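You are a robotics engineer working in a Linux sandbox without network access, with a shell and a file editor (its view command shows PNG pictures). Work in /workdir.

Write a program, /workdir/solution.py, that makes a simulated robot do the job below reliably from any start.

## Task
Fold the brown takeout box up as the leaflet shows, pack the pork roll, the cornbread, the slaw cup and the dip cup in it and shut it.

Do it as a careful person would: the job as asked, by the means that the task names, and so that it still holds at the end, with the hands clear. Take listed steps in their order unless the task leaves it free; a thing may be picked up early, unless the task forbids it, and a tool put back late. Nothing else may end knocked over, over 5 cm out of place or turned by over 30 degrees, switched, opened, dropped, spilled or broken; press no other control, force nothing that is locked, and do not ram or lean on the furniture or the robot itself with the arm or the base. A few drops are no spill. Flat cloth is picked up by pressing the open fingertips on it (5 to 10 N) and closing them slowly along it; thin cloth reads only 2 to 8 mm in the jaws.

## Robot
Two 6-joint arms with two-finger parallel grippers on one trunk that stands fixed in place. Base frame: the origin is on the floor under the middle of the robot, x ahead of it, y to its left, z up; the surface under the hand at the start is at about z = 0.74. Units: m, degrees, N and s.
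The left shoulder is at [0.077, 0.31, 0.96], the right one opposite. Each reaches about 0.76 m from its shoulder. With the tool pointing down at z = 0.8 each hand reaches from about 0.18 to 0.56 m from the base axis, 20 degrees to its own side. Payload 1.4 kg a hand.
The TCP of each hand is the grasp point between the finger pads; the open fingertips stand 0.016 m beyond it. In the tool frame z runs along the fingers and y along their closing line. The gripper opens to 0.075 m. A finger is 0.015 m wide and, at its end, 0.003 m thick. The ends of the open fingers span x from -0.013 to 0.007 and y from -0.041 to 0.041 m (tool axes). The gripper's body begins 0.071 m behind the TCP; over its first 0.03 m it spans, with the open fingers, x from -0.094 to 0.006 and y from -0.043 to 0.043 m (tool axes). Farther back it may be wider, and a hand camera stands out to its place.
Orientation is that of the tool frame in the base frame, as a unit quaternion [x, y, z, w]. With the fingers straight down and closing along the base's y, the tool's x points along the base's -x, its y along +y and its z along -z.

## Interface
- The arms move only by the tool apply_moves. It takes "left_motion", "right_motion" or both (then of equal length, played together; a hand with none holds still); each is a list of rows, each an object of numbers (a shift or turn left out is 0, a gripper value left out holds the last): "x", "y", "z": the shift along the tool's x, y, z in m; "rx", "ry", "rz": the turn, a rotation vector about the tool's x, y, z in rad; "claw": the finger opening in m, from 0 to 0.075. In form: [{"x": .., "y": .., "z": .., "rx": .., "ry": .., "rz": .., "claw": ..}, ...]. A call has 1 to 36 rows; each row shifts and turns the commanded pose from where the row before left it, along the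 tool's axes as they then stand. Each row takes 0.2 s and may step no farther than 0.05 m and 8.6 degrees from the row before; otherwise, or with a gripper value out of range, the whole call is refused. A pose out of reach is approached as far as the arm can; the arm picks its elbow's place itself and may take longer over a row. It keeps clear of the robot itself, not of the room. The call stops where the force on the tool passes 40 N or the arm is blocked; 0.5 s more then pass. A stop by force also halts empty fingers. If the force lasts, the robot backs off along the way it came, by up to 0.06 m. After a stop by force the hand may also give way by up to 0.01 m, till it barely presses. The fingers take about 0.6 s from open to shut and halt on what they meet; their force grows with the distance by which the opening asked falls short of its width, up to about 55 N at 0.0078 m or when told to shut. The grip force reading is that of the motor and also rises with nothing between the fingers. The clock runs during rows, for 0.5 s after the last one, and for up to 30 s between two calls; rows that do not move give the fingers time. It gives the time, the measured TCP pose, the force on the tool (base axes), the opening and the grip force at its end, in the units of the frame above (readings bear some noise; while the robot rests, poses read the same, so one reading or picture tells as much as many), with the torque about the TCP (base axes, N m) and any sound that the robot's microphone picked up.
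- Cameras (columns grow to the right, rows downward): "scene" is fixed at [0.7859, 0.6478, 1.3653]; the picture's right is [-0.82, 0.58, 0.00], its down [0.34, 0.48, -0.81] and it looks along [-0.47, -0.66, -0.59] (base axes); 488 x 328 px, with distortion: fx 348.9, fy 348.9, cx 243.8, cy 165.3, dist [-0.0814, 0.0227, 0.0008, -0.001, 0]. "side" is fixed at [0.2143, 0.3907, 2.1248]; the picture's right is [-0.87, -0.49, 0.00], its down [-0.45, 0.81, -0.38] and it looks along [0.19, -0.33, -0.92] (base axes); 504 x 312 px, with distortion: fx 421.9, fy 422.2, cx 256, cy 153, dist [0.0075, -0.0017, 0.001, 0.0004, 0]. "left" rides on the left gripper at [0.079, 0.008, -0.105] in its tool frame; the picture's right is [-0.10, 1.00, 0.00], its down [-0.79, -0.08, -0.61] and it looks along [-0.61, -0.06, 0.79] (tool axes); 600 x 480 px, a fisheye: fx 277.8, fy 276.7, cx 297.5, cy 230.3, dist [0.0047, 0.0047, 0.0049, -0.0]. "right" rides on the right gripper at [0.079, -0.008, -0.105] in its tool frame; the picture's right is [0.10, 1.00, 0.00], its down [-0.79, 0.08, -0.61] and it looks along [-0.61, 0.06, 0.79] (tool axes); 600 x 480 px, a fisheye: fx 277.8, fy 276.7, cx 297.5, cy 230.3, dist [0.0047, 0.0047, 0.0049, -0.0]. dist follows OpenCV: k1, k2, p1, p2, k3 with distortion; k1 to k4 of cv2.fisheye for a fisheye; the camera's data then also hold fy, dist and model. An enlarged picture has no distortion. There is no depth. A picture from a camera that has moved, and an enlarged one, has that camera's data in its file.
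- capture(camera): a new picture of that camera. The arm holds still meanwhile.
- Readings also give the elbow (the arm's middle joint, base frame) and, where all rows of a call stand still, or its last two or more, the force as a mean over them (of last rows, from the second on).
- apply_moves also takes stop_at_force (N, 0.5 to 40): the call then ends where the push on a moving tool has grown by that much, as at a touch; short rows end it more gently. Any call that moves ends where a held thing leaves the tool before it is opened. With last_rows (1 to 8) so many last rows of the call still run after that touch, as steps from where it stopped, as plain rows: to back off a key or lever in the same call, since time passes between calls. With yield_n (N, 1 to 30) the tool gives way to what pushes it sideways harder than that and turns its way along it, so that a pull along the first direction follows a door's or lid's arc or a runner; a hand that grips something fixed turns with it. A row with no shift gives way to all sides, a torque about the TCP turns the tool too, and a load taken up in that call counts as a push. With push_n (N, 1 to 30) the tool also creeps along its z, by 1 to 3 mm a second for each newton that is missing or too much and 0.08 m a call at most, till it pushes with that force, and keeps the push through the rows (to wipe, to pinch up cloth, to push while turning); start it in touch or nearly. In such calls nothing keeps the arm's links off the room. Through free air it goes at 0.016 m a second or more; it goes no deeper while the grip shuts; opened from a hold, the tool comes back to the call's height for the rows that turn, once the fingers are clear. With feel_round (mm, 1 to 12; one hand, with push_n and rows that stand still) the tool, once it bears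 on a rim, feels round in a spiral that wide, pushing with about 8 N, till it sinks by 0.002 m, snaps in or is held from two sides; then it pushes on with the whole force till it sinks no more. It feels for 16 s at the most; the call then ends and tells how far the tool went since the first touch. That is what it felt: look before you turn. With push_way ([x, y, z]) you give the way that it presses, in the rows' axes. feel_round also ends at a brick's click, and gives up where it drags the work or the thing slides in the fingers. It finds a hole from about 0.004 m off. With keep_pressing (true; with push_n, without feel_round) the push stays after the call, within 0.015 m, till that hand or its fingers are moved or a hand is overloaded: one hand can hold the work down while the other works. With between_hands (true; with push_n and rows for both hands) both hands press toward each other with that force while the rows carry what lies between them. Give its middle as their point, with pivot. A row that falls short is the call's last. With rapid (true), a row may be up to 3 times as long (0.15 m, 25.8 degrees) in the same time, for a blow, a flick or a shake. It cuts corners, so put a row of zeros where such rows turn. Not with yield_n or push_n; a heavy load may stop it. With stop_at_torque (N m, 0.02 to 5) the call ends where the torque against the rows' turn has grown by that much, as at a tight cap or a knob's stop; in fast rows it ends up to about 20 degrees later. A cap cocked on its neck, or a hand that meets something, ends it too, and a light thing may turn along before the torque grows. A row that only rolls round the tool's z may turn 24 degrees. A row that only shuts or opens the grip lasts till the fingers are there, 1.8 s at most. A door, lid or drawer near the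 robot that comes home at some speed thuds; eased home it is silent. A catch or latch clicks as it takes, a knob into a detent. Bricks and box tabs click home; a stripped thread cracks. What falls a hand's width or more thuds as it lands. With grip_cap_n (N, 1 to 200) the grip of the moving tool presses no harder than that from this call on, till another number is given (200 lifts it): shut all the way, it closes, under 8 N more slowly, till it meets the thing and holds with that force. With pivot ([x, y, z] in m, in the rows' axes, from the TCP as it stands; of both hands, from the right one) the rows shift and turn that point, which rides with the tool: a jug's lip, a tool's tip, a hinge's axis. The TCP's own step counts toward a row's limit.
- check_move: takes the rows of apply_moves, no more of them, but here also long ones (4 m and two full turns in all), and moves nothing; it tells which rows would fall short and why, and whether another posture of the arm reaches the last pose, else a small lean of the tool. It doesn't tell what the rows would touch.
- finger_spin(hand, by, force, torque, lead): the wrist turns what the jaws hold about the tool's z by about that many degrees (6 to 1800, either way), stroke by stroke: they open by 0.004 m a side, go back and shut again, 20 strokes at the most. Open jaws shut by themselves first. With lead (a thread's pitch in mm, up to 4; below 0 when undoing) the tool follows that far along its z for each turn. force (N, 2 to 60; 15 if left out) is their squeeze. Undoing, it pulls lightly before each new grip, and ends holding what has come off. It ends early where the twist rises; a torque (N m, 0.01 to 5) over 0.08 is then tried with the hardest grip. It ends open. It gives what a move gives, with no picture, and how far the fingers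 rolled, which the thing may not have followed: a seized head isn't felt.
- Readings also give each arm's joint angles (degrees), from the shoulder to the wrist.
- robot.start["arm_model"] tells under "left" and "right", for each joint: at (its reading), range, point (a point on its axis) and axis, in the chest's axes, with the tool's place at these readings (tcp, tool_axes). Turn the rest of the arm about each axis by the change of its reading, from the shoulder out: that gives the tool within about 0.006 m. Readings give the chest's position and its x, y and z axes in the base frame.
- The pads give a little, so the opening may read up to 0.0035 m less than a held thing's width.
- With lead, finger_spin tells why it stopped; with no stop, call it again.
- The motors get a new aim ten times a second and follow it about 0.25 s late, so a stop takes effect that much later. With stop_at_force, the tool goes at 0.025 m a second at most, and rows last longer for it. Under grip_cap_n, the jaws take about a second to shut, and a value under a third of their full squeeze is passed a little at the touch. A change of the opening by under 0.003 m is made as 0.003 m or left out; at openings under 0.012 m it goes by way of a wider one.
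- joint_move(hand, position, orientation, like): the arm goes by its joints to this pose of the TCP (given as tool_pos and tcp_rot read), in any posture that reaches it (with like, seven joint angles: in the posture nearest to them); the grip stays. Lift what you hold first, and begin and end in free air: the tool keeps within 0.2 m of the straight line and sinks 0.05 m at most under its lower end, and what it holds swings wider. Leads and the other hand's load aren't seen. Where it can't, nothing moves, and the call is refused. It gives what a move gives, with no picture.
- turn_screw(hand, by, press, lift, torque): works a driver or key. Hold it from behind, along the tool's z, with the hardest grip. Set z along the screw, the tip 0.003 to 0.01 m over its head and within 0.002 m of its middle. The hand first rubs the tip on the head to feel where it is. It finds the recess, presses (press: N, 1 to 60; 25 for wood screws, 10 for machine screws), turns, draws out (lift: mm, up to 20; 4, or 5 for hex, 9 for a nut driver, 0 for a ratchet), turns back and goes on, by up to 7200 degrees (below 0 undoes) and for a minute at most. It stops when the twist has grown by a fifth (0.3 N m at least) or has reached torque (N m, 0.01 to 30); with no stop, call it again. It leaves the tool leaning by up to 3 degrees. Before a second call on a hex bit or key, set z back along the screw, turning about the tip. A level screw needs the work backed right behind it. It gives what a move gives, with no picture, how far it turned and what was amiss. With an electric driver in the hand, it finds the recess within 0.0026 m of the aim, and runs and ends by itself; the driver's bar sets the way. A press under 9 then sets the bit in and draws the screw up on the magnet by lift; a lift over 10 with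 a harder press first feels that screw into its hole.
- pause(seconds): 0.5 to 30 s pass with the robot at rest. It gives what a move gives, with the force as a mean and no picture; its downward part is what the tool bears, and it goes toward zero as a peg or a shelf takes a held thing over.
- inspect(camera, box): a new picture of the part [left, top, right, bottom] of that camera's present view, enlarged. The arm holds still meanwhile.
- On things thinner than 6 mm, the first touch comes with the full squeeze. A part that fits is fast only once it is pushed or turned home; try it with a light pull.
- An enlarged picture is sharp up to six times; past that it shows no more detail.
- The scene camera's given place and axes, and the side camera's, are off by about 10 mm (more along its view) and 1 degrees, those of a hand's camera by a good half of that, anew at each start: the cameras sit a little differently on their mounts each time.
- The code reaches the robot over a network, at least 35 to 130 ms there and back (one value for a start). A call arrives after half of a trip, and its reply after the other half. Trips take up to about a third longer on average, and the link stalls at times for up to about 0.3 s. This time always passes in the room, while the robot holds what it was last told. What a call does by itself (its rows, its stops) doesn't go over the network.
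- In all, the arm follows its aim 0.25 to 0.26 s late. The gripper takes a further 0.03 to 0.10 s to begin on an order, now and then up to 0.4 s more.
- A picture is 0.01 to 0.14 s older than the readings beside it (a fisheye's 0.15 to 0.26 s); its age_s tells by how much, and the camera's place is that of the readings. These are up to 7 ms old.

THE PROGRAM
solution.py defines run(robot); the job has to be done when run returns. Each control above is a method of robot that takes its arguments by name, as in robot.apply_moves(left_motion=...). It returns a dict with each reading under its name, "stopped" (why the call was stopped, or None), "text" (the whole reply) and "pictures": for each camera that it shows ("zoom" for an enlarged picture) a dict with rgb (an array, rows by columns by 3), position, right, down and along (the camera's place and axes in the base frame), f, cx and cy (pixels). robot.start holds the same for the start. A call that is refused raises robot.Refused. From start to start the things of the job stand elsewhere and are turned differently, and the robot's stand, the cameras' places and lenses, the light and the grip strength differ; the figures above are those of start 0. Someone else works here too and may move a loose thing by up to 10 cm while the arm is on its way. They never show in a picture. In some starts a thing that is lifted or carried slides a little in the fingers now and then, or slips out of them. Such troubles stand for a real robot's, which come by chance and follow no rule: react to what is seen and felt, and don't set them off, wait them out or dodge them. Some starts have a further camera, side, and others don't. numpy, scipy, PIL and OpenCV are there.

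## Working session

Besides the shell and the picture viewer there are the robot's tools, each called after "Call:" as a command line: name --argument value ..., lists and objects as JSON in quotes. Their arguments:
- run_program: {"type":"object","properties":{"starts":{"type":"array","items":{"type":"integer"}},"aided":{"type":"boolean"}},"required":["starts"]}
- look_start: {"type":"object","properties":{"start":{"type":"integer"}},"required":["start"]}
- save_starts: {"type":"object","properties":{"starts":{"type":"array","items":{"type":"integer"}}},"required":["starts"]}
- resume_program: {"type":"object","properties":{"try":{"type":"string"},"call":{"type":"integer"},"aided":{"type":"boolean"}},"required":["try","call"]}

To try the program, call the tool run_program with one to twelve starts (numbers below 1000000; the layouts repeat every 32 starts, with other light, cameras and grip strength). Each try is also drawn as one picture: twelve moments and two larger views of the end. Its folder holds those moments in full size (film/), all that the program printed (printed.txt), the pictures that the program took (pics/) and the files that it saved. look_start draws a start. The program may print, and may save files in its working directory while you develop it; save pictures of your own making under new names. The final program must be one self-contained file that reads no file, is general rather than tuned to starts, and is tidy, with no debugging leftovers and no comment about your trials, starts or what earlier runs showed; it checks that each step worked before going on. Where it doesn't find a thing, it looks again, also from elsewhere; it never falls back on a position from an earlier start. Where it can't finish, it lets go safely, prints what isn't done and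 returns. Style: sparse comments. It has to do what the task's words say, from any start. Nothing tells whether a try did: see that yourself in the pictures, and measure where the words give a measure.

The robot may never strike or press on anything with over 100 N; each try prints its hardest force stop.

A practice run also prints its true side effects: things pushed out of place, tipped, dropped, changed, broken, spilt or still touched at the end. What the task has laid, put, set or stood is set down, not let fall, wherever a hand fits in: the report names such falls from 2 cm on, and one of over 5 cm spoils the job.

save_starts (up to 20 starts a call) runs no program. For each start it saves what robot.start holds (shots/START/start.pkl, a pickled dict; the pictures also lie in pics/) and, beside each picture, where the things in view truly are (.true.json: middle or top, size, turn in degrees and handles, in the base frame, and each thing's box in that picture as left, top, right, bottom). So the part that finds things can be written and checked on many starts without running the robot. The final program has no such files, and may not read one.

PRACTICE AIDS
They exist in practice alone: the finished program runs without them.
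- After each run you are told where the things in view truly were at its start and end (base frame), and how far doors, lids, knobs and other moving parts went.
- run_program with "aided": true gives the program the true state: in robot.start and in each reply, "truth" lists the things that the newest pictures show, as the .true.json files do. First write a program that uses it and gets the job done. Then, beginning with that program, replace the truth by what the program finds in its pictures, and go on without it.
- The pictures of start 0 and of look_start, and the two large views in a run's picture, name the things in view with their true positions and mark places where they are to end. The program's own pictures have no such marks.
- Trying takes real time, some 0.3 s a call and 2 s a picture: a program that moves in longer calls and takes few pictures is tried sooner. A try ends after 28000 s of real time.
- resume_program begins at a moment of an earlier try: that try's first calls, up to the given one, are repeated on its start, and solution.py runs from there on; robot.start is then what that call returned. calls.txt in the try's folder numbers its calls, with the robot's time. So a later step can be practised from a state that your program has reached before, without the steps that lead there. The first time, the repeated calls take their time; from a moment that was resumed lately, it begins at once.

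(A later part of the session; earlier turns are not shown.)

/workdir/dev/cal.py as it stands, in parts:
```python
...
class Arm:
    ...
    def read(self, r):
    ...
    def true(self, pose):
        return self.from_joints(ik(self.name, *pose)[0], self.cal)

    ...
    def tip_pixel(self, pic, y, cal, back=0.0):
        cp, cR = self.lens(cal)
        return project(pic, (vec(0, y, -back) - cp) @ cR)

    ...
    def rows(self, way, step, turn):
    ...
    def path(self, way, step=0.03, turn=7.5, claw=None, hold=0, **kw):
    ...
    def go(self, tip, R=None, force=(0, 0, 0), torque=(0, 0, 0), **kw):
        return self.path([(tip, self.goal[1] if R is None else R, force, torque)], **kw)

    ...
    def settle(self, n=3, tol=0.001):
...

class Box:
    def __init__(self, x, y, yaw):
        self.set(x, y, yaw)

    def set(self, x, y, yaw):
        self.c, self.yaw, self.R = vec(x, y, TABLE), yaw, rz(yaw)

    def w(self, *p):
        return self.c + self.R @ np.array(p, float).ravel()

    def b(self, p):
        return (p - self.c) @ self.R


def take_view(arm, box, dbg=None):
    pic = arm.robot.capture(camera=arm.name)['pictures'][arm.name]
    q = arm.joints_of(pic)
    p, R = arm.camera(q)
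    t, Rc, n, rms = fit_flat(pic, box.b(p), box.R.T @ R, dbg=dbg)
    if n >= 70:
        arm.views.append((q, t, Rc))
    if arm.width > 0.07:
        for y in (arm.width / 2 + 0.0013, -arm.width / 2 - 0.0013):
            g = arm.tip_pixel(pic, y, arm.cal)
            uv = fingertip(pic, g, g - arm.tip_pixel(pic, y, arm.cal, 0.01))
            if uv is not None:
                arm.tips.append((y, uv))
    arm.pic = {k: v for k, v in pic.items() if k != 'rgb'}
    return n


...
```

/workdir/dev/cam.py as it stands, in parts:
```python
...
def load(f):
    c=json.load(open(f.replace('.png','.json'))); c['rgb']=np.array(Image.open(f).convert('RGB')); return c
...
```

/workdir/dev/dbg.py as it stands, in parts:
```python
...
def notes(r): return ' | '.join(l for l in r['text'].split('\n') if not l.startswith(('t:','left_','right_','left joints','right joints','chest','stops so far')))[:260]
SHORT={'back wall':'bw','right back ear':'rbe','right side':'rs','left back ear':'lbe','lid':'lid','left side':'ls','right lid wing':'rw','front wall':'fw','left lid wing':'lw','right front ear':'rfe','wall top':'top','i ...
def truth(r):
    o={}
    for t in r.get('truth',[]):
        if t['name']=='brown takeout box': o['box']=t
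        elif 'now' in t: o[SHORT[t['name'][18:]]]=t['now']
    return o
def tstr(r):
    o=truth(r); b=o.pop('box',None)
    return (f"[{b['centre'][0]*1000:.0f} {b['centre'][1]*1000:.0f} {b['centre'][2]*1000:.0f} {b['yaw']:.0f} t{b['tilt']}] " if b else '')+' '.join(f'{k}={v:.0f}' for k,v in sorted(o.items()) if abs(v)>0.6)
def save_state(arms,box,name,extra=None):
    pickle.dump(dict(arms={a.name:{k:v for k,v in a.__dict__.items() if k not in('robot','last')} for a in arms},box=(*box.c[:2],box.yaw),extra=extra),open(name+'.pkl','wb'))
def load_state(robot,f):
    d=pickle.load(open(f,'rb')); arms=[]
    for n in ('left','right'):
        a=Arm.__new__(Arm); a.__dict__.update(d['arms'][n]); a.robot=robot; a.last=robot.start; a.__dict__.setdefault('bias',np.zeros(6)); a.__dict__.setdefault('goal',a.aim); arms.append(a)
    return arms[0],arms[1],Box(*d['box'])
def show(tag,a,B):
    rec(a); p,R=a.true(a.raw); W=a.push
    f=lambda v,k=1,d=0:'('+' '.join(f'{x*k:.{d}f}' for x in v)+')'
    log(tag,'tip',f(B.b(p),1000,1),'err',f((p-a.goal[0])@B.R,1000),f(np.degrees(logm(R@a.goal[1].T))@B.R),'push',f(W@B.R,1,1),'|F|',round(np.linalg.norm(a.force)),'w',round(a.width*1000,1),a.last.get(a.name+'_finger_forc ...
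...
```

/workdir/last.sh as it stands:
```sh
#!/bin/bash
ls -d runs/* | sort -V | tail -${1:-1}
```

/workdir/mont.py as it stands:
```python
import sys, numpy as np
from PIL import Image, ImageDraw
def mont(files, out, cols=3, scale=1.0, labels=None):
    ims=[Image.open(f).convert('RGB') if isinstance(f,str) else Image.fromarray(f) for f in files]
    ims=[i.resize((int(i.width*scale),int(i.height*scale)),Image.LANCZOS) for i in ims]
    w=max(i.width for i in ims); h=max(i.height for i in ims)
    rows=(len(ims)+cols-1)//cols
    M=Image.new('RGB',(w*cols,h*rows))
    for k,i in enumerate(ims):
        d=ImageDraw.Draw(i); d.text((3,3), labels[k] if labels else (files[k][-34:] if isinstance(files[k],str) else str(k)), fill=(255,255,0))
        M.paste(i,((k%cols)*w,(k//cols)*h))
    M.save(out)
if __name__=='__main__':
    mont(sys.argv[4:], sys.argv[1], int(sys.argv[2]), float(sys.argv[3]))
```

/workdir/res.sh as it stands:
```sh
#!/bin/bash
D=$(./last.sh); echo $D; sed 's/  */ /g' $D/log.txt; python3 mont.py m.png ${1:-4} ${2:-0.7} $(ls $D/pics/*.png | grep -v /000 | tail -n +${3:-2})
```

View /workdir/m.png

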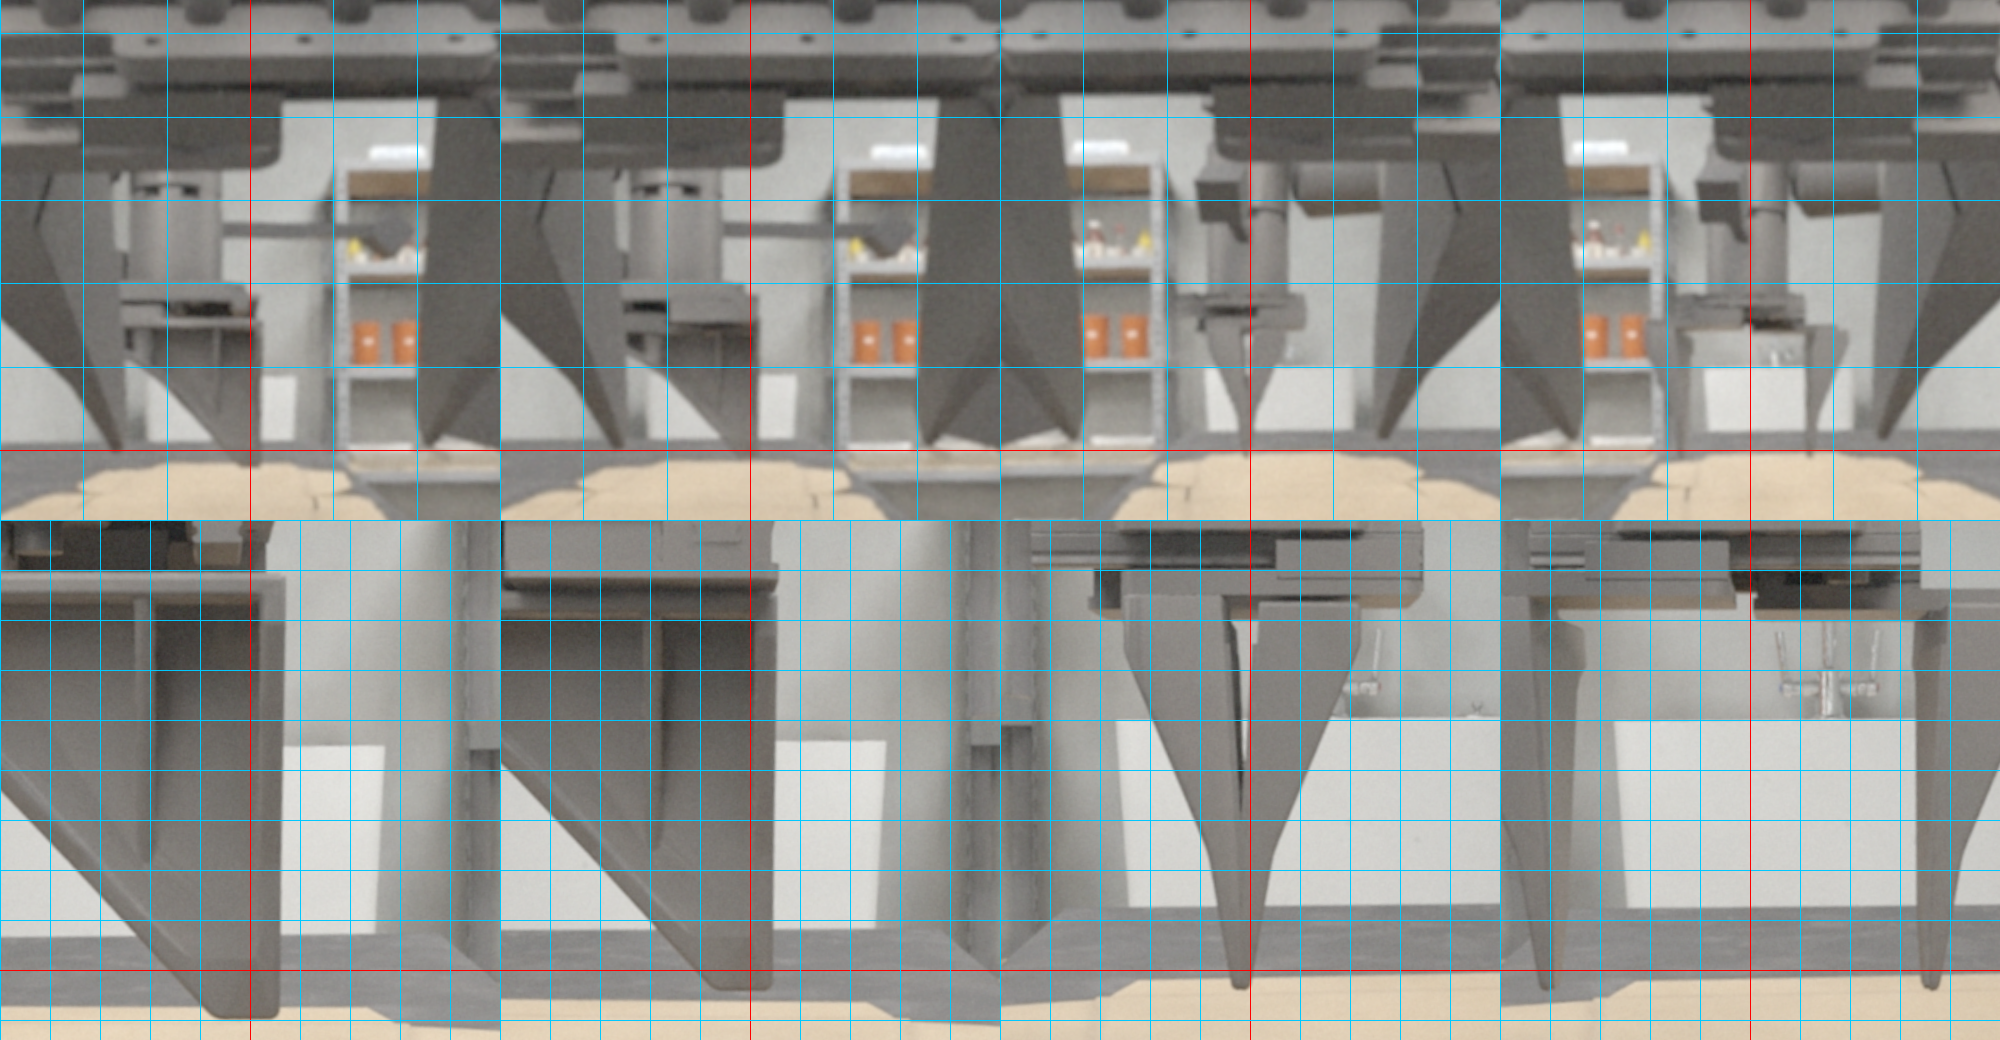

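```bash
cd /workdir
cat > dev/core.py <<'E'
import time

import cv2
import numpy as np
from scipy.optimize import least_squares
from scipy.spatial.transform import Rotation as Rot

TABLE = 0.74
CARD = 0.003
UP = np.array([0.0, 0.0, 1.0])
TIP = np.array([0.0, 0.0, 0.016])
WRIST = np.array([0.0447, 0.0, 0.182])
UPPER, FORE, HAND = 0.264, 0.2522, 0.074
GAINS = np.array([80.0, 80, 80, 10, 10, 10])
LIMITS = np.array([[-148, -88, 2, -88, -88, -118], [173, 118, 175, 88, 88, 118]])
SIDE = {'left': 1, 'right': -1}


def vec(*v):
    return np.array(v, float)


def norm(v):
    return np.linalg.norm(v, axis=-1)


def unit(v):
    v = np.asarray(v, float)
    return v / np.maximum(norm(v), 1e-12)[..., None]


def expm(v):
    return cv2.Rodrigues(np.asarray(v, float))[0]


def logm(R):
    return Rot.from_matrix(R).as_rotvec()


def sind(a):
    return np.sin(np.radians(a))


def cosd(a):
    return np.cos(np.radians(a))


def about(k, a):
    R = np.zeros(np.shape(a) + (3, 3))
    i, j = (k + 1) % 3, (k + 2) % 3
    R[..., k, k] = 1
    R[..., i, i] = R[..., j, j] = cosd(a)
    R[..., j, i] = sind(a)
    R[..., i, j] = -R[..., j, i]
    return R


def rx(a):
    return about(0, a)


def ry(a):
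    return about(1, a)


def rz(a):
    return about(2, a)


def hor(az):
    return rz(az)[..., 0]


def lean(az, tilt):
    """Direction that is tilted from straight down toward the azimuth."""
    return (rz(az) @ ry(180 - np.asarray(tilt)))[..., 2]


def frame(z, x):
    """Tool axes from the fingers' direction and the camera's side."""
    z = unit(z)
    y = unit(np.cross(z, x))
    return np.stack([np.cross(y, z), y, z + 0 * y], -1)


def azimuth(v):
    return np.degrees(np.arctan2(v[..., 1], v[..., 0]))


def wrap(a):
    return (a + 180) % 360 - 180


def shoulder(name):
    return vec(0.06, 0.3 * SIDE[name], 0.96)


def ik(name, tip, R):
    """Joint angles for fingertip poses, and the reach left over."""
    w = tip - R @ WRIST - shoulder(name)
    a = azimuth(w)
    L = rz(-a) @ R
    yaw = np.degrees(np.arcsin(np.clip(L[..., 1, 2], -1, 1)))
    pitch = np.degrees(np.arctan2(L[..., 0, 2], L[..., 2, 2])) % 360
    r = norm(w[..., :2]) - 0.02 - HAND * sind(pitch)
    h = w[..., 2] - HAND * cosd(pitch)
    d = np.hypot(r, h)
    el = np.arccos(np.clip((d * d - UPPER ** 2 - FORE ** 2) / (2 * UPPER * FORE), -1, 1))
    sh = np.degrees(np.arctan2(r, h) - np.arctan2(FORE * np.sin(el), UPPER + FORE * np.cos(el)))
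    el = np.degrees(el) + 13.76
    roll = azimuth((rx(yaw) @ ry(-pitch) @ L)[..., 0])
    return np.stack([a, sh, el, pitch - sh - el, yaw, roll], -1), UPPER + FORE - d


def links(name, q):
    """Shoulder, elbow, wrist joints and fingertip, and the tool's axes."""
    a, sh, el, bend, yaw, roll = np.moveaxis(q, -1, 0)
    A = rz(a)
    pts = [shoulder(name) + A[..., 0] * 0.02]
    for length, angle in ((UPPER, sh), (FORE, sh + el - 13.76), (HAND, sh + el + bend)):
        pts.append(pts[-1] + (A @ ry(angle))[..., 2] * length)
    R = A @ ry(sh + el + bend) @ rx(-yaw) @ rz(roll)
    return pts + [pts[-1] + R @ WRIST], R


def fk(name, q):
    pts, R = links(name, q)
    return pts[-1], R


def jacobian(name, q):
    """Fingertip shift and turn for each joint's turn."""
    pts, R = links(name, q)
    A = rz(q[0])
    axes = [UP, A[:, 1], A[:, 1], A[:, 1], -A @ ry(q[1] + q[2] + q[3])[:, 0], R[:, 2]]
    points = [shoulder(name), *pts[:4], pts[3]]
    return np.array([np.r_[np.cross(a, pts[4] - p), a] for a, p in zip(axes, points)]).T


def leeway(name, tip, R):
    """Degrees to the nearest joint limit, with the reach counted alike."""
    q, reach = ik(name, tip, R)
    return np.minimum(np.minimum(q - LIMITS[0], LIMITS[1] - q).min(-1), reach * 600)
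E
cat > dev/model.py <<'E'


def mirrored(points):
    return [(-x, y) for x, y in points[::-1]]


def both_halves(points):
    return points + mirrored(points)


def make_panels():
    """Parent, hinge point, way out from the hinge and outline of each panel on the flat blank."""
    ear = [(104.8, 88.3), (152.5, 88.3), (152.5, 128), (142.3, 147.7), (104.8, 147.7)]
    wing = [(97, 150.7), (106, 152.4), (115, 158.7), (124, 169), (133, 182.7), (141.5, 200.4), (141.5, 293), (97, 310)]
    side = [(101.6, -88.8), (154.4, -88.8), (154.4, 88.8), (101.6, 88.8)]
    table = {
        'base': (None, (0, 0), (0, 1), both_halves([(101.6, -91.5), (101.6, 91.8)])),
        'front': ('base', (0, -91.5), (0, -1), both_halves([(102.6, -144.6), (102.6, -91.5)])),
        'top': ('front', (0, -144.6), (0, -1), both_halves([(99, -151.3), (99, -144.6)])),
        'inner': ('top', (0, -151.3), (0, -1), both_halves([(95.9, -202), (98.7, -151.3)])),
        'back': ('base', (0, 91.8), (0, 1), both_halves([(101.1, 91.8), (101.1, 144.7)])),
        'lid': ('back', (0, 144.7), (0, 1), both_halves([(97.2, 144.7), (97.2, 317.6)])),
        'flap': ('lid', (0, 317.6), (0, 1), both_halves([(91.5, 317.6), (80, 362)])),
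    }
    for name, s, turn in (('near', 1, list), ('far', -1, mirrored)):
        table[name] = 'base', (s * 101.6, 0), (s, 0), turn(side)
        table[name + ' back ear'] = name, (s * 128.6, 88.3), (0, 1), turn(ear)
        table[name + ' front ear'] = name, (s * 128.6, -88.3), (0, -1), turn([(x, -y) for x, y in ear[::-1]])
        table[name + ' wing'] = 'lid', (s * 97, 230), (s, 0), turn(wing)
    return {name: (parent, vec(*hinge, 0) / 1000, vec(*out, 0), np.c_[outline, np.zeros(len(outline))] / 1000)
            for name, (parent, hinge, out, outline) in table.items()}


PANELS = make_panels()


class Box:
    def __init__(self, x, y, yaw, angles=None):
        self.set(x, y, yaw)
        self.angles = dict.fromkeys(PANELS, 0.0) | (angles or {})

    def set(self, x, y, yaw):
        self.c, self.yaw, self.R = vec(x, y, TABLE), yaw, rz(yaw)

    def w(self, *p):
        return self.c + self.R @ np.array(p, float).ravel()

    def b(self, p):
        return (p - self.c) @ self.R

    def bent(self, angles):
        return Box(*self.c[:2], self.yaw, self.angles | angles)

    def place(self, name):
        """Turn and shift that carry the panel from the flat blank to where it is."""
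        parent, hinge, out, _ = PANELS[name]
        if parent is None:
            return self.R, self.c + UP * CARD / 2
        R, t = self.place(parent)
        turned = R @ expm(np.cross(out, UP) * np.radians(self.angles[name]))
        return turned, t + (R - turned) @ hinge

    def hinge(self, name):
        """Middle of the hinge, and the panel's axes: out from the hinge, along it, off the inner face."""
        R, t = self.place(name)
        _, hinge, out, _ = PANELS[name]
        return t + R @ hinge, R @ np.stack([out, np.cross(UP, out), UP], 1)

    def slabs(self, skip=()):
        out = []
        for name, (_, _, _, outline) in PANELS.items():
            if name not in skip:
                R, t = self.place(name)
                low, high = outline.min(0), outline.max(0)
                out.append((t + R @ (low + high) / 2, R, (high - low + UP * CARD) / 2))
        return out


def hand_balls(width):
    """Balls that fill the hand, in the tool's axes from the fingertip; the tips come first."""
    balls = []
    for depth, count in ((2, 2), (8, 3), (15, 3), (23, 4), (32, 4), (43, 4), (55, 4), (68, 4)):
        r = max(1.5, np.interp(depth, (0, 28, 68), (2, 6.5, 23.5)) / 2)
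        for x in np.linspace(6 - r, -7 - 0.93 * depth + r, count):
            balls += [(x, s * (width * 500 + r), -depth, r) for s in (1, -1)]
    balls += [(x, y, -88, 15) for x in (-8, -32, -56, -80) for y in (-30, 0, 30)]
    balls += [(-45, 0, -125, 32), (-45, 0, -160, 32), (85, 0, -130, 24)] + [(x, 0, -132, 8) for x in (5, 25, 45)]
    return np.array(balls) / 1000


def arm_balls(name, tip, R, width):
    balls = hand_balls(width)
    centres = [tip[..., None, :] + balls[:, :3] @ np.swapaxes(R, -1, -2)]
    pts = links(name, ik(name, tip, R)[0])[0]
    spots = ((2, 1, 0.04), (2, 0.5, 0.04), (2, 0, 0.045), (1, 0.8, 0.035), (1, 0.6, 0.035), (1, 0.4, 0.04), (1, 0.2, 0.045), (1, 0, 0.05))
    centres += [(pts[i] + f * (pts[i + 1] - pts[i]))[..., None, :] for i, f, _ in spots]
    return np.concatenate(centres, -2), np.r_[balls[:, 3], [r for _, _, r in spots]]


def slab_gap(centres, radii, slabs):
    gap = np.full(centres.shape[:-2], 1.0)
    for middle, R, half in slabs:
        d = np.abs((centres - middle) @ R) - half
        gap = np.minimum(gap, (norm(np.maximum(d, 0)) + np.minimum(d.max(-1), 0) - radii).min(-1))
    return gap


def ball_gap(centres, radii, others, other_radii):
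    flat = centres.reshape(-1, 3)
    square = (flat ** 2).sum(1)[:, None] + (others ** 2).sum(1) - 2 * flat @ others.T
    gap = (np.sqrt(np.maximum(square, 0)) - other_radii).min(1)
    return (gap.reshape(centres.shape[:-1]) - radii).min(-1)


def lowest(R, width=0.0):
    """How far the chisel-shaped tips reach below the point between them."""
    return np.maximum(-0.006 * R[..., 2, 0], 0.007 * R[..., 2, 0]) + (width / 2 + 0.002) * np.abs(R[..., 2, 1])


TRUNK = [(vec(0.03, 0, 0.89), np.eye(3), vec(0.11, 0.42, 0.035))]
E
python3 - <<'E'
s=open('/workdir/dev/cal.py').read()
i=s.index('class Box:'); j=s.index('def take_view')
s=s[:i]+s[j:]
s=s.replace("(vec(0, y, -back) - cp)","(vec(0.0055, y, -back) - cp)")
open('/workdir/dev/cal.py','w').write(s)
s=open('/workdir/dev/dbg.py').read()
s=s.replace("box=(*box.c[:2],box.yaw),extra=extra)","box=(*box.c[:2],box.yaw,box.angles),extra=extra,v=2)")
s=s.replace("arms.append(a)\n","arms.append(a)\n        if 'v' not in d: a.cal[18]-=0.0055\n")
s=s.replace("    return arms[0],arms[1],Box(*d['box'])","    load_state.extra=d['extra']\n    return arms[0],arms[1],Box(*d['box'])")
s+='''
LONG={'bw':'back','rbe':'near back ear','rs':'near','lbe':'far back ear','lid':'lid','ls':'far','rw':'near wing','fw':'front','lw':'far wing','rfe':'near front ear','top':'top','iw':'inner','lfe':'far front ear','flap':'flap'}
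class Track:
    def __init__(s,robot,B,off): s.robot,s.B,s.off=robot,B,np.array(off)
    def take(s,r):
        t=truth(r); b=t.pop('box',None)
        if b: s.B.set(b['centre'][0]+s.off[0],b['centre'][1]+s.off[1],b['yaw']+s.off[2])
        s.B.angles.update({LONG[k]:v for k,v in t.items()}); return tstr(r)
    def look(s,cam='side'):
        r=s.robot.capture(camera=cam); log('LOOK',s.take(r))
'''
open('/workdir/dev/dbg.py','w').write(s)
E
cat > mk.sh <<'E'
#!/bin/bash
cat dev/core.py dev/model.py dev/dbg.py dev/vis.py dev/cal.py dev/act.py - > solution.py
E
cat > dev/act.py <<'E'


def park(a):
    a.bias *= 0
    travel(a, vec(0.25, 0.42 * SIDE[a.name], 0.93), frame(lean(0, 10), hor(180)))


def travel(a, tip, R, z=0.88, claw=None):
    a.bias *= 0
    p0, R0 = a.aim
    up = vec(*p0[:2], max(p0[2], z)); over = vec(*tip[:2], max(tip[2], z))
    q0, q1 = ik(a.name, up, R0)[0], ik(a.name, over, R)[0]
    way = [(up, R0)]; n = max(1, int(np.abs(q1 - q0).max() / 15))
    for i in range(1, n + 1):
        way.append((up + (over - up) * i / n, fk(a.name, q0 + (q1 - q0) * i / n)[1]))
    return a.path(way + [(tip, R)], claw=claw, step=0.04, turn=8.3)


def postures(name, tip, tilts=(0, 10, 20, 30, 40, 50), step=20):
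    """Tool axes all round, as seen from the shoulder."""
    az = azimuth(tip - shoulder(name))
    grid = np.array([(a, t, r) for t in tilts for a in (np.arange(-180, 180, 360 / max(1, round(t * 0.6)))) for r in range(-180, 180, step)], float)
    return rz(az + grid[:, 0]) @ ry(-grid[:, 1]) @ rz(grid[:, 2] - grid[:, 0]) @ np.diag([-1.0, 1, -1])


def coarse(centres, radii):
    keep = (radii > 0.0045) | (np.arange(len(radii)) == 0)
    return centres[..., keep, :], radii[keep]


def rate(name, Rs, steps, width=0.0, things=(), other=None, free=18):
    """Room and leeway of each posture along steps of (tip, box, panels that the fingers may touch)."""
    lee = np.min([leeway(name, np.broadcast_to(tip, Rs.shape[:-1]), Rs) for tip, _, _ in steps], 0)
    ok = lee > 4
    room, apart = np.full(len(Rs), -1.0), np.full(len(Rs), -1.0)
    room[ok] = apart[ok] = 1
    for tip, box, touched in steps:
        ok &= room > -0.002
        if not ok.any():
            break
        C, r = arm_balls(name, np.broadcast_to(tip, Rs.shape[:-1])[ok], Rs[ok], width)
        flat = [n for n in PANELS if abs(box.place(n)[0][2, 2]) > 0.999 and box.hinge(n)[0][2] < TABLE + 0.004]
        gap = np.min([slab_gap(C, r, box.slabs(flat + list(touched)) + list(things)),
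                      slab_gap(C[:, 56:], r[56:], box.slabs([n for n in PANELS if n not in touched])),
                      (C[:, 32:, 2] - r[32:]).min(1) - TABLE - CARD,
                      slab_gap(C, r, TRUNK) - 0.0], 0)
        room[ok] = np.minimum(room[ok], gap)
        if other is not None:
            apart[ok] = np.minimum(apart[ok], ball_gap(*coarse(C, r), *other))
    return lee, room, apart


def swept(name, R, tips, width=0.0):
    C, r = coarse(*arm_balls(name, np.array(tips), np.broadcast_to(R, (len(tips), 3, 3)), width))
    return C.reshape(-1, 3), np.tile(r, len(tips))


def merit(lee, room, apart):
    return np.minimum(np.minimum(lee / 15, room / 0.015), apart / 0.06)


def plan_pin(name, spots, boxes, things, other):
    best = None
    for spot in spots:
        Rs = postures(name, spot, step=30)
        tips = spot + UP * lowest(Rs)[:, None]
        lee, room, apart = rate(name, Rs, [(tips, b, ()) for b in boxes], 0, things, other)
        score = np.minimum(merit(lee, room, apart), 1.2) + 0.3 * -Rs[:, 2, 2]
        i = np.argmax(score)
        if best is None or score[i] > best[0]:
            best = score[i], tips[i], Rs[i], (lee[i], room[i] * 1000, apart[i] * 1000)
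    return best


def pin(a, tip, R, N=25, side=(0, 0, 0)):
    travel(a, tip - R[:, 2] * 0.03, R, claw=0)
    a.go(tip + UP * 0.006); a.settle()
    a.path([(tip - UP * 0.002, R), (tip, R, -UP * 8), (tip, R, -UP * N + side)], step=0.006)


def unpin(a):
    tip, R = a.goal
    a.path([(tip, R, -UP * 3), (tip + UP * 0.01, R), (tip - R[:, 2] * 0.05, R)], step=0.02)


def desc(name, tip, R, B):
    return 'z', np.round(R[:, 2] @ B.R, 2).tolist(), 'x', np.round(R[:, 0] @ B.R, 2).tolist(), 'q', ik(name, tip, R)[0].round(0)


def foods(r):
    return [(np.array(t['centre']), rz(t['yaw']), np.array(t['size']) / 2) for t in r['truth'] if t['name'] in ('pork roll', 'cornbread', 'slaw cup', 'dip cup')]
E
./mk.sh <<'E'
def wall_plan(B,name,along,things):
    O,M=B.bent({name:0}).hinge(name); O=O+M[:,1]*along
    arc=[(0,0.055),(12,0.055),(25,0.055),(40,0.054),(55,0.052),(75,0.046),(95,0.042),(115,0.042),(135,0.042)]
    def at(th,r): return O+M@ry(-th)@vec(r,0,-0.003*min(1,th/60))
    Rs=postures('right',O,step=15)
    steps=[(at(th,r)+UP*0.004,B.bent({name:th}),(name,)) for th,r in arc[::2]]
    lee,room,apart=rate('right',Rs,steps,0,things)
    # how far the leading face overhangs the push
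    n=-M[:,0]; tips=hand_balls(0)[:16]
    P=tips[:,:3]@np.swapaxes(Rs,1,2); h=P[...,2]-P[...,2].min(1,keepdims=True); f=P@n+tips[:,3]
    low=np.where(h<0.002,f,-1).max(1); over=np.degrees(np.arctan2(f-low[:,None],h+0.002)).max(1)
    score=np.minimum(merit(lee,room,apart),1)-over/40+0.2*-Rs[:,2,2]
    i=np.argmax(score); log('wall',name,score[i],lee[i],room[i],'over',over[i],*desc('right',at(0,0.055),Rs[i],B))
    R=Rs[i]
    other=swept('right',R,[s[0] for s in steps])
    p=plan_pin('left',[B.w(x,y,CARD) for x in (-0.04,0,0.04) for y in (-0.06,-0.02)],[s[1] for s in steps[::2]],things,other)
    log('pin',p[0],B.b(p[1])*1000,p[3],*desc('left',*p[1:3],B))
    return O,M,arc,at,R,p
def run(robot):
    L,R,B=load_state(robot,'/workdir/runs/025_start17/cal.pkl')
    T=Track(robot,B,[B.c[0]-0.412,B.c[1]+0.213,B.yaw-175]); r=robot.capture(camera='side'); things=foods(r)
    for name in ('near','far'):
        t0=time.time(); O,M,arc,at,Q,p=wall_plan(B,name,-0.03 if name=='far' else 0.03,things); log(time.time()-t0)
        pin(L,*p[1:3],25,M[:,0]*3); show('pin',L,B)
        d=UP*(lowest(Q)-0.0015)
        start=at(0,0.070)+d
        travel(R,start+UP*0.03,Q,claw=0); R.go(start+UP*0.006); R.settle(); show('over',R,B)
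        R.go(start,force=-UP*2,step=0.004); show('down',R,B)
        R.go(at(0,0.055)+d,force=-UP*2-M[:,0]*9,step=0.01,hold=1); show('edge',R,B)
        for th,r in arc[1:]:
            ft=np.interp(th,(0,15,45,90,135),(0,1.4,2.5,4.5,6.5))*0.053/r; fr=np.interp(th,(0,40,75),(9,7,0))
            R.go(at(th,r)+d,force=M@ry(-th)@vec(-fr,0,ft),step=0.015); show(str(th),R,B)
        robot.capture(camera='scene'); show('pin',L,B)
        R.path([(at(100,0.05)+d,Q),(at(70,0.075)+d,Q),(at(70,0.12)+d,Q)]); show('off',R,B)
        unpin(L); T.look('side')
    park(R); park(L); T.look('scene')
    save_state([L,R],B,'s',T.off)
E
cat > t.py <<'E'
exec(open('solution.py').read())
import json
class Rb: start={}
L,R,B=load_state(Rb,'/workdir/runs/025_start17/cal.pkl')
log=print
things=foods({'truth':json.load(open('shots/17/pics/000_side.true.json'))['things']})
for n in('near','far'):
    t0=time.time(); wall_plan(B,n,-0.03 if n=='far' else 0.03,things); print(time.time()-t0); B.angles[n]=70
E
ls shots/17/pics; python3 t.py
```

```text
000_left.json
000_left.png
000_left.true.json
000_right.json
000_right.png
000_right.true.json
000_scene.json
000_scene.png
000_scene.true.json
000_side.json
000_side.png
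000_side.true.json
wall near 1.1969615506024416 28.033869629918115 0.03263943447102291 over 0.0 z [-0.13, 0.11, -0.98] x [-0.06, 0.99, 0.12] q [ 37.  18. 147.  14. -10. -52.]
pin 1.2215948073370946 [-40. -60.   6.] (np.float64(17.337746058380343), np.float64(16.1788783694753), np.float64(59.506888464084064)) z [-0.18, 0.62, -0.77] x [0.94, -0.13, -0.32] q [-40.  71.  52.  24. -24. -28.]
3.287809133529663
wall far 1.0290007680041897 14.847979207486539 0.03323897740596937 over 5.362783730072022 z [0.0, -0.5, -0.87] x [0.08, 0.86, -0.5] q [ -1.  68.  50.  60.  30. -82.]
pin 1.4819077862357726 [ 40.  -60.    4.6] (np.float64(30.950749476860295), np.float64(20.139712976369292), np.float64(90.74288384592779)) z [-0.06, 0.34, -0.94] x [-0.77, -0.61, -0.17] q [-56.  59.  69.  35.  -9.  87.]
2.433426856994629
```

Call:
resume_program --try "025_start17" --call 41 --aided true

```text
start 17: the program ran to its end; ended at 144 s after 53 calls; force stops 0; side effects: none; picture: runs/028_start17/film.png
truly, at the start (base frame, m): brown takeout box middle [0.412, -0.213, 0.741], turned 175.0 degrees; pork roll middle [0.495, 0.037, 0.759], turned -2.0 degrees; brown takeout box inside top [0.412, -0.215, 0.743], turned 175.0 degrees; cornbread middle [0.349, 0.072, 0.757], turned 54.0 degrees; slaw cup middle [0.577, 0.185, 0.76], turned -172.0 degrees; dip cup middle [0.459, 0.211, 0.756], turned 15.0 degrees; brown takeout box right side middle [0.285, -0.203, 0.741], turned to 0.0 degrees (shut 90.0, open 0.0); brown takeout box right front ear middle [0.294, -0.086, 0.741], turned to -0.0 degrees (shut 90.0, open 0.0); brown takeout box front wall middle [0.422, -0.095, 0.741], turned to -0.0 degrees (shut 90.0, open 0.0); brown takeout box wall top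 middle [0.424, -0.066, 0.741], turned to -0.0 degrees (shut 90.0, open 0.0); brown takeout box right back ear middle [0.275, -0.32, 0.741], turned to 0.0 degrees (shut 90.0, open 0.0); brown takeout box inner wall middle [0.426, -0.036, 0.741], turned to -0.0 degrees (shut 90.0, open 0.0); brown takeout box back wall middle [0.403, -0.331, 0.741], turned to -0.0 degrees (shut 90.0, open 0.0); brown takeout box left side middle [0.54, -0.223, 0.741], turned to 0.0 degrees (shut 90.0, open 0.0); brown takeout box left front ear middle [0.549, -0.106, 0.741], turned to -0.0 degrees (shut 90.0, open 0.0); brown takeout box right lid wing middle [0.276, -0.438, 0.741], turned to 0.0 degrees (shut 90.0, open 0.0)
truly, at the end (base frame, m): brown takeout box middle [0.41, -0.212, 0.741], turned 176.0 degrees; pork roll middle [0.495, 0.037, 0.759], turned -2.0 degrees; brown takeout box inside top [0.41, -0.214, 0.743], turned 176.0 degrees; cornbread middle [0.349, 0.072, 0.757], turned 54.0 degrees; slaw cup middle [0.577, 0.185, 0.76], turned -172.0 degrees; dip cup middle [0.459, 0.211, 0.756], turned 15.0 degrees; brown takeout box right side middle [0.282, -0.203, 0.742], turned to 0.0 degrees (shut 90.0, open 0.0); brown takeout box right back ear middle [0.274, -0.32, 0.742], turned to 0.0 degrees (shut 90.0, open 0.0); brown takeout box front wall middle [0.418, -0.094, 0.742], turned to 0.0 degrees (shut 90.0, open 0.0); brown takeout box wall top middle [0.42, -0.064, 0.742], turned to -0.0 degrees (shut 90.0, open 0.0); brown takeout box inner wall middle [0.422, -0.035, 0.742], turned to -0.0 degrees (shut 90.0, open 0.0); brown takeout box right front ear middle [0.29, -0.086, 0.742], turned to 0.0 degrees (shut 90.0, open 0.0); brown takeout box left front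 ear middle [0.546, -0.104, 0.742], turned to 0.0 degrees (shut 90.0, open 0.0); brown takeout box back wall middle [0.401, -0.33, 0.741], turned to 0.0 degrees (shut 90.0, open 0.0); brown takeout box left side middle [0.538, -0.221, 0.742], turned to 0.0 degrees (shut 90.0, open 0.0); brown takeout box right lid wing middle [0.276, -0.438, 0.742], turned to 0.0 degrees (shut 90.0, open 0.0)
truly, parts that move: brown takeout box right side turns from 90 (shut) to 0 (open) degrees: 0 at the start, 0 to 0 on the way, 0 at the end; brown takeout box right front ear turns from 90 (shut) to 0 (open) degrees: -0 at the start, -0 to -0 on the way, 0 at the end; brown takeout box front wall turns from 90 (shut) to 0 (open) degrees: -0 at the start, -0 to -0 on the way, 0 at the end; brown takeout box wall top turns from 90 (shut) to 0 (open) degrees: -0 at the start, -0 to -0 on the way, -0 at the end; brown takeout box right back ear turns from 90 (shut) to 0 (open) degrees: 0 at the start, 0 to 0 on the way, 0 at the end; brown takeout box inner wall turns from 90 (shut) to 0 (open) degrees: -0 at the start, -0 to -0 on the way, -0 at the end; brown takeout box back wall turns from 90 (shut) to 0 (open) degrees: -0 at the start, -0 to -0 on the way, 0 at the end; brown takeout box left side turns from 90 (shut) to 0 (open) degrees: 0 at the start, 0 to 0 on the way, 0 at the end
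```

```bash
cd /workdir && ./res.sh 3 1; tail -1 $(./last.sh)/calls.txt
```

```text
runs/028_start17
wall near 1.1969615506024416 28.033869629918115 0.03263943447102291 over 0.0 z [-0.13, 0.11, -0.98] x [-0.06, 0.99, 0.12] q [ 37. 18. 147. 14. -10. -52.]
pin 1.2215948073370946 [-40. -60. 6.] (np.float64(17.337746058380343), np.float64(16.1788783694753), np.float64(59.506888464084064)) z [-0.18, 0.62, -0.77] x [0.94, -0.13, -0.32] q [-40. 71. 52. 24. -24. -28.]
4.1817543506622314
NOTE left stopped in row 36 (left hand): the arm was blocked (hand on something outside); the commanded pose is now the measured one
pin tip (-38.2 -58.1 6.3) err (2 2 0) (1 -1 -0) push (0.1 -1.6 1.9) |F| 6 w 0.0 44.0 [412 -214 741 175 t0] 
over tip (171.4 29.7 7.1) err (-0 -0 -0) (0 0 0) push (0.0 -0.0 -0.2) |F| 2 w 0.0 44.8 [412 -214 741 176 t0] 
down tip (170.4 28.2 1.3) err (-1 -2 0) (-0 0 0) push (0.1 0.3 -2.3) |F| 3 w 0.0 44.5 [412 -213 741 176 t0] 
edge tip (101.2 2.6 15.6) err (-55 -27 15) (-4 13 1) push (-0.0 0.1 1.0) |F| 2 w 0.0 44.7 [412 -213 741 176 t0] 
12 tip (105.6 7.2 21.3) err (-50 -23 9) (-3 12 1) push (2.0 -1.3 6.4) |F| 2 w 0.0 43.9 [412 -214 741 176 t0] 
25 tip (104.6 9.6 31.2) err (-47 -20 8) (-3 11 1) push (2.2 -1.6 5.8) |F| 2 w 0.0 44.5 [412 -214 741 176 t0] 
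40 tip (102.5 12.1 38.9) err (-42 -18 5) (-2 10 1) push (2.3 -1.9 5.6) |F| 5 w 0.0 44.4 [412 -214 741 176 t0] 
55 tip (105.9 19.5 42.8) err (-28 -10 1) (-1 7 1) push (1.9 -2.0 6.0) |F| 4 w 0.0 44.3 [412 -214 741 176 t0] 
75 tip (86.6 19.4 53.7) err (-30 -11 9) (-1 8 0) push (0.6 -0.1 1.2) |F| 2 w 0.0 44.7 [412 -214 741 176 t0] 
95 tip (63.8 14.8 53.3) err (-37 -15 10) (-2 9 1) push (-0.3 0.1 0.4) |F| 1 w 0.0 44.7 [412 -214 741 176 t0] 
115 tip (47.7 14.4 48.9) err (-39 -16 8) (-2 9 1) push (-0.3 -0.3 -0.0) |F| 3 w 0.0 44.8 [412 -214 741 176 t0] 
135 tip (42.3 14.6 35.4) err (-32 -15 2) (-2 7 1) push (-0.5 -0.3 -0.4) |F| 4 w 0.0 44.3 [412 -214 741 176 t0] 
pin tip (-38.2 -58.1 6.3) err (2 2 0) (1 -1 -0) push (0.1 -1.6 1.9) |F| 6 w 0.0 44.0 [412 -214 741 175 t0] 
off tip (144.4 33.1 106.7) err (-1 3 -6) (1 0 0) push (1.9 -2.7 6.4) |F| 3 w 0.0 44.8 [412 -214 741 176 t0] 
LOOK [410 -212 741 176 t0] 
wall far 1.0335096558760037 14.968297938484454 0.028987623422540215 over 6.453536958349389 z [-0.06, -0.16, -0.98] x [0.42, -0.9, 0.12] q [-2. 69. 50. 58. 9. 66.]
pin 1.4819077862357726 [ 40. -60. 3.7] (np.float64(32.902905716675505), np.float64(32.451568307786395), np.float64(76.21338198070306)) z [-0.21, 0.27, -0.94] x [-0.78, -0.63, -0.0] q [-60. 58. 74. 29. 2. 85.]
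2.4469659328460693
NOTE left left hand out of reach, approached as far as the arm can: row 15 (row 15: the arm would meet the other arm; short by 0.004 m and 6.0 degrees)
NOTE left left hand out of reach, approached as far as the arm can: row 1 (row 1: the arm would meet the other arm; short by 0.013 m and 7.0 degrees)
NOTE left left hand out of reach, approached as far as the arm can: row 1 (row 1: the arm would meet the other arm; short by 0.012 m and 7.0 degrees)
NOTE left left hand out of reach, approached as far as the arm can: row 1 (row 1: the arm would meet the other arm; short by 0.013 m and 7.0 degrees)
NOTE left left hand out of reach, approached as far as the arm can: row 1 (row 1: the arm would meet the other arm; short by 0.012 m and 7.0 degrees)
NOTE left left hand out of reach, approached as far as the arm can: row 1 (row 1: the arm would meet the other arm; short by 0.006 m and 3.0 degrees)
pin tip (11.5 -73.7 126.6) err (-29 -14 123) (18 -25 56) push (0.6 -1.3 1.3) |F| 6 w 0.0 43.5 [410 -212 741 176 t0] 
NOTE right right hand out of reach, approached as far as the arm can: row 1 (row 1: the arm would meet the other arm; short by 0.03 m and 0.0 degrees)
NOTE right right hand out of reach, approached as far as the arm can: row 1 (row 1: the arm would meet the other arm; short by 0.015 m and 7.0 degrees)
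NOTE right right hand out of reach, approached as far as the arm can: row 1 (row 1: the arm would meet the other arm; short by 0.015 m and 7.0 degrees)
NOTE right right hand out of reach, approached as far as the arm can: row 1 (row 1: the arm would meet the other arm; short by 0.015 m and 7.0 degrees)
NOTE right right hand out of reach, approached as far as the arm can: row 1 (row 1: the arm would meet the other arm; short by 0.015 m and 7.0 degrees)
over tip (143.3 30.6 108.8) err (315 1 102) (20 3 158) push (-1.2 -0.0 0.8) |F| 2 w 0.0 44.2 [410 -212 741 176 t0] 
NOTE right right hand out of reach, approached as far as the arm can: row 1 (row 1: the arm would meet the other arm; short by 0.004 m and 2.0 degrees)
down tip (143.3 30.5 108.8) err (315 1 108) (20 3 158) push (-1.2 -0.0 0.8) |F| 2 w 0.0 44.7 [410 -212 741 176 t0] 
NOTE right right hand out of reach, approached as far as the arm can: row 1 (row 1: the arm would meet the other arm; short by 0.01 m and 6.0 degrees)
edge tip (143.3 30.5 108.8) err (300 1 108) (20 3 158) push (-1.2 -0.0 0.8) |F| 1 w 0.0 44.7 [410 -212 741 176 t0] 
NOTE right right hand out of reach, approached as far as the arm can: row 1 (row 1: the arm would meet the other arm; short by 0.012 m and 7.0 degrees)
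12 tip (143.2 30.4 108.9) err (299 0 97) (20 3 158) push (-1.2 -0.0 0.8) |F| 2 w 0.0 44.6 [410 -212 741 176 t0] 
NOTE right right hand out of reach, approached as far as the arm can: row 1 (row 1: the arm would meet the other arm; short by 0.011 m and 7.0 degrees)
25 tip (143.2 30.4 108.9) err (295 0 86) (20 3 158) push (-1.2 -0.0 0.8) |F| 1 w 0.0 44.8 [410 -212 741 176 t0] 
NOTE right right hand out of reach, approached as far as the arm can: row 1 (row 1: the arm would meet the other arm; short by 0.011 m and 7.0 degrees)
40 tip (143.0 30.4 108.9) err (287 0 75) (20 3 158) push (-1.2 -0.1 0.8) |F| 2 w 0.0 44.5 [410 -212 741 176 t0] 
NOTE right right hand out of reach, approached as far as the arm can: row 1 (row 1: the arm would meet the other arm; short by 0.012 m and 7.0 degrees)
55 tip (143.0 30.4 109.0) err (277 0 67) (20 3 158) push (-1.2 -0.1 0.8) |F| 1 w 0.0 44.0 [410 -212 741 176 t0] 
NOTE right right hand out of reach, approached as far as the arm can: row 1 (row 1: the arm would meet the other arm; short by 0.011 m and 7.0 degrees)
75 tip (142.9 30.4 109.1) err (259 0 64) (20 3 158) push (-1.2 -0.0 0.8) |F| 2 w 0.0 44.4 [410 -212 741 176 t0] 
NOTE right right hand out of reach, approached as far as the arm can: row 1 (row 1: the arm would meet the other arm; short by 0.009 m and 7.0 degrees)
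95 tip (142.9 30.3 109.1) err (244 0 66) (20 3 158) push (-1.2 -0.1 0.8) |F| 1 w 0.0 44.8 [410 -212 741 176 t0] 
NOTE right right hand out of reach, approached as far as the arm can: row 1 (row 1: the arm would meet the other arm; short by 0.009 m and 7.0 degrees)
115 tip (142.9 30.3 109.2) err (229 0 69) (20 3 158) push (-1.2 -0.0 0.8) |F| 2 w 0.0 44.6 [410 -212 741 176 t0] 
NOTE right right hand out of reach, approached as far as the arm can: row 1 (row 1: the arm would meet the other arm; short by 0.009 m and 7.0 degrees)
135 tip (142.8 30.3 109.2) err (217 0 76) (20 3 158) push (-1.2 -0.1 0.8) |F| 1 w 0.0 45.0 [410 -212 741 176 t0] 
pin tip (11.5 -73.7 126.6) err (-29 -14 123) (18 -25 56) push (0.6 -1.3 1.3) |F| 6 w 0.0 43.5 [410 -212 741 176 t0] 
NOTE right right hand out of reach, approached as far as the arm can: row 1 (row 1: the arm would meet the other arm; short by 0.012 m and 7.0 degrees)
off tip (142.8 30.2 109.2) err (288 0 -4) (20 3 158) push (-1.2 -0.1 0.8) |F| 2 w 0.0 44.3 [410 -212 741 176 t0] 
NOTE left left hand out of reach, approached as far as the arm can: row 1 (row 1: the arm would meet the other arm; short by 0.015 m and 7.0 degrees)
LOOK [410 -212 741 176 t0] 
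NOTE right right hand out of reach, approached as far as the arm can: row 1 (row 1: the arm would meet the other arm; short by 0.029 m and 0.0 degrees)
NOTE left left hand out of reach, approached as far as the arm can: row 2 (row 2: the arm would meet the other arm; short by 0.035 m and 5.0 degrees)
LOOK [410 -212 741 176 t0] 
94 144.2 s capture
```

```bash
cd /workdir
./mk.sh <<'E'
def run(robot):
    L,R,B=load_state(robot,'/workdir/runs/025_start17/cal.pkl')
    rng=np.random.default_rng(1); out=[]
    for k in range(5):
        while True:
            t=vec(rng.uniform(0.3,0.5),rng.uniform(-0.2,-0.05),0.83); Rs=postures('left',t); Q=Rs[rng.integers(len(Rs))]
            if leeway('left',t,Q)>10 and rate('left',Q[None],[(t,B,())])[1][0]>0.04: break
        travel(L,t,Q,z=0.9,claw=0)
        for j in range(14):
            while True:
                t2=t+vec(rng.uniform(-0.05,0.05),rng.uniform(-0.06,0),rng.uniform(-0.03,0.0)); Rs=postures('right',t2); Q2=Rs[rng.integers(len(Rs))]
                t1=t2+vec(0,-0.2,0)
                if min(leeway('right',t2,Q2),leeway('right',t1,Q2))>10: break
            p0,R0=R.cmd; rows=[]
            q0,q1=ik('right',p0,R0)[0],ik('right',t1,Q2)[0]
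            way=[(p0+(t1-p0)*f,fk('right',q0+(q1-q0)*f)[1]) for f in (0.25,0.5,0.75,1)]+[(t1+(t2-t1)*f,Q2) for f in np.linspace(0,1,31)[1:]]
            p,Rr=p0,R0
            for pn,Rn in way:
                d=Rr.T@(pn-Rn@TIP-p+Rr@TIP); rows.append(dict(zip(('x','y','z','rx','ry','rz'),map(float,np.r_[d,logm(Rr.T@Rn)])))); p,Rr=pn,Rn
            r=robot.check_move(right_motion=rows)
            out.append((L.raw,L.cmd,way,r['text']))
    log(r.keys()); log(out[0][3]); log(out[1][3])
    pickle.dump(out,open('guard.pkl','wb'))
E
```

```text
(no output)
```

Call:
resume_program --try "025_start17" --call 41

```text
start 17: the program ran to its end; ended at 99 s after 75 calls; force stops 0; side effects: none; picture: runs/029_start17/film.png
truly, at the start (base frame, m): brown takeout box middle [0.412, -0.213, 0.741], turned 175.0 degrees; pork roll middle [0.495, 0.037, 0.759], turned -2.0 degrees; brown takeout box inside top [0.412, -0.215, 0.743], turned 175.0 degrees; cornbread middle [0.349, 0.072, 0.757], turned 54.0 degrees; slaw cup middle [0.577, 0.185, 0.76], turned -172.0 degrees; dip cup middle [0.459, 0.211, 0.756], turned 15.0 degrees; brown takeout box right side middle [0.285, -0.203, 0.741], turned to 0.0 degrees (shut 90.0, open 0.0); brown takeout box right front ear middle [0.294, -0.086, 0.741], turned to -0.0 degrees (shut 90.0, open 0.0); brown takeout box front wall middle [0.422, -0.095, 0.741], turned to -0.0 degrees (shut 90.0, open 0.0); brown takeout box wall top middle [0.424, -0.066, 0.741], turned to -0.0 degrees (shut 90.0, open 0.0); brown takeout box right back ear middle [0.275, -0.32, 0.741], turned to 0.0 degrees (shut 90.0, open 0.0); brown takeout box inner wall middle [0.426, -0.036, 0.741], turned to -0.0 degrees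 (shut 90.0, open 0.0); brown takeout box back wall middle [0.403, -0.331, 0.741], turned to -0.0 degrees (shut 90.0, open 0.0); brown takeout box left side middle [0.54, -0.223, 0.741], turned to 0.0 degrees (shut 90.0, open 0.0); brown takeout box left front ear middle [0.549, -0.106, 0.741], turned to -0.0 degrees (shut 90.0, open 0.0); brown takeout box right lid wing middle [0.276, -0.438, 0.741], turned to 0.0 degrees (shut 90.0, open 0.0)
truly, at the end (base frame, m): brown takeout box middle [0.412, -0.213, 0.741], turned 175.0 degrees; pork roll middle [0.495, 0.037, 0.759], turned -2.0 degrees; brown takeout box inside top [0.412, -0.215, 0.743], turned 175.0 degrees; cornbread middle [0.349, 0.072, 0.757], turned 54.0 degrees; slaw cup middle [0.577, 0.185, 0.76], turned -172.0 degrees; dip cup middle [0.459, 0.211, 0.756], turned 15.0 degrees; brown takeout box front wall middle [0.422, -0.095, 0.741], turned to -0.0 degrees (shut 90.0, open 0.0); brown takeout box wall top middle [0.424, -0.066, 0.741], turned to -0.0 degrees (shut 90.0, open 0.0); brown takeout box left front ear middle [0.549, -0.106, 0.741], turned to -0.0 degrees (shut 90.0, open 0.0); brown takeout box inner wall middle [0.426, -0.036, 0.741], turned to -0.0 degrees (shut 90.0, open 0.0); brown takeout box left side middle [0.54, -0.223, 0.741], turned to 0.0 degrees (shut 90.0, open 0.0); brown takeout box right front ear middle [0.294, -0.086, 0.741], turned to -0.0 degrees (shut 90.0, open 0.0); brown takeout box right side middle [0.285, -0.203, 0.741], turned to 0.0 degrees (shut 90.0, open 0.0); brown takeout box back wall middle [0.403, -0.331, 0.741], turned to -0.0 degrees (shut 90.0, open 0.0); brown takeout box right lid wing middle [0.276, -0.438, 0.741], turned to 0.0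 degrees (shut 90.0, open 0.0); brown takeout box left back ear middle [0.531, -0.341, 0.741], turned to 0.0 degrees (shut 90.0, open 0.0)
truly, parts that move: brown takeout box right side turns from 90 (shut) to 0 (open) degrees: 0 at the start, 0 to 0 on the way, 0 at the end; brown takeout box right front ear turns from 90 (shut) to 0 (open) degrees: -0 at the start, -0 to -0 on the way, -0 at the end; brown takeout box front wall turns from 90 (shut) to 0 (open) degrees: -0 at the start, -0 to -0 on the way, -0 at the end; brown takeout box wall top turns from 90 (shut) to 0 (open) degrees: -0 at the start, -0 to -0 on the way, -0 at the end; brown takeout box right back ear turns from 90 (shut) to 0 (open) degrees: 0 at the start, 0 to 0 on the way, 0 at the end; brown takeout box inner wall turns from 90 (shut) to 0 (open) degrees: -0 at the start, -0 to -0 on the way, -0 at the end; brown takeout box back wall turns from 90 (shut) to 0 (open) degrees: -0 at the start, -0 to -0 on the way, -0 at the end; brown takeout box left side turns from 90 (shut) to 0 (open) degrees: 0 at the start, 0 to 0 on the way, 0 at the end
```

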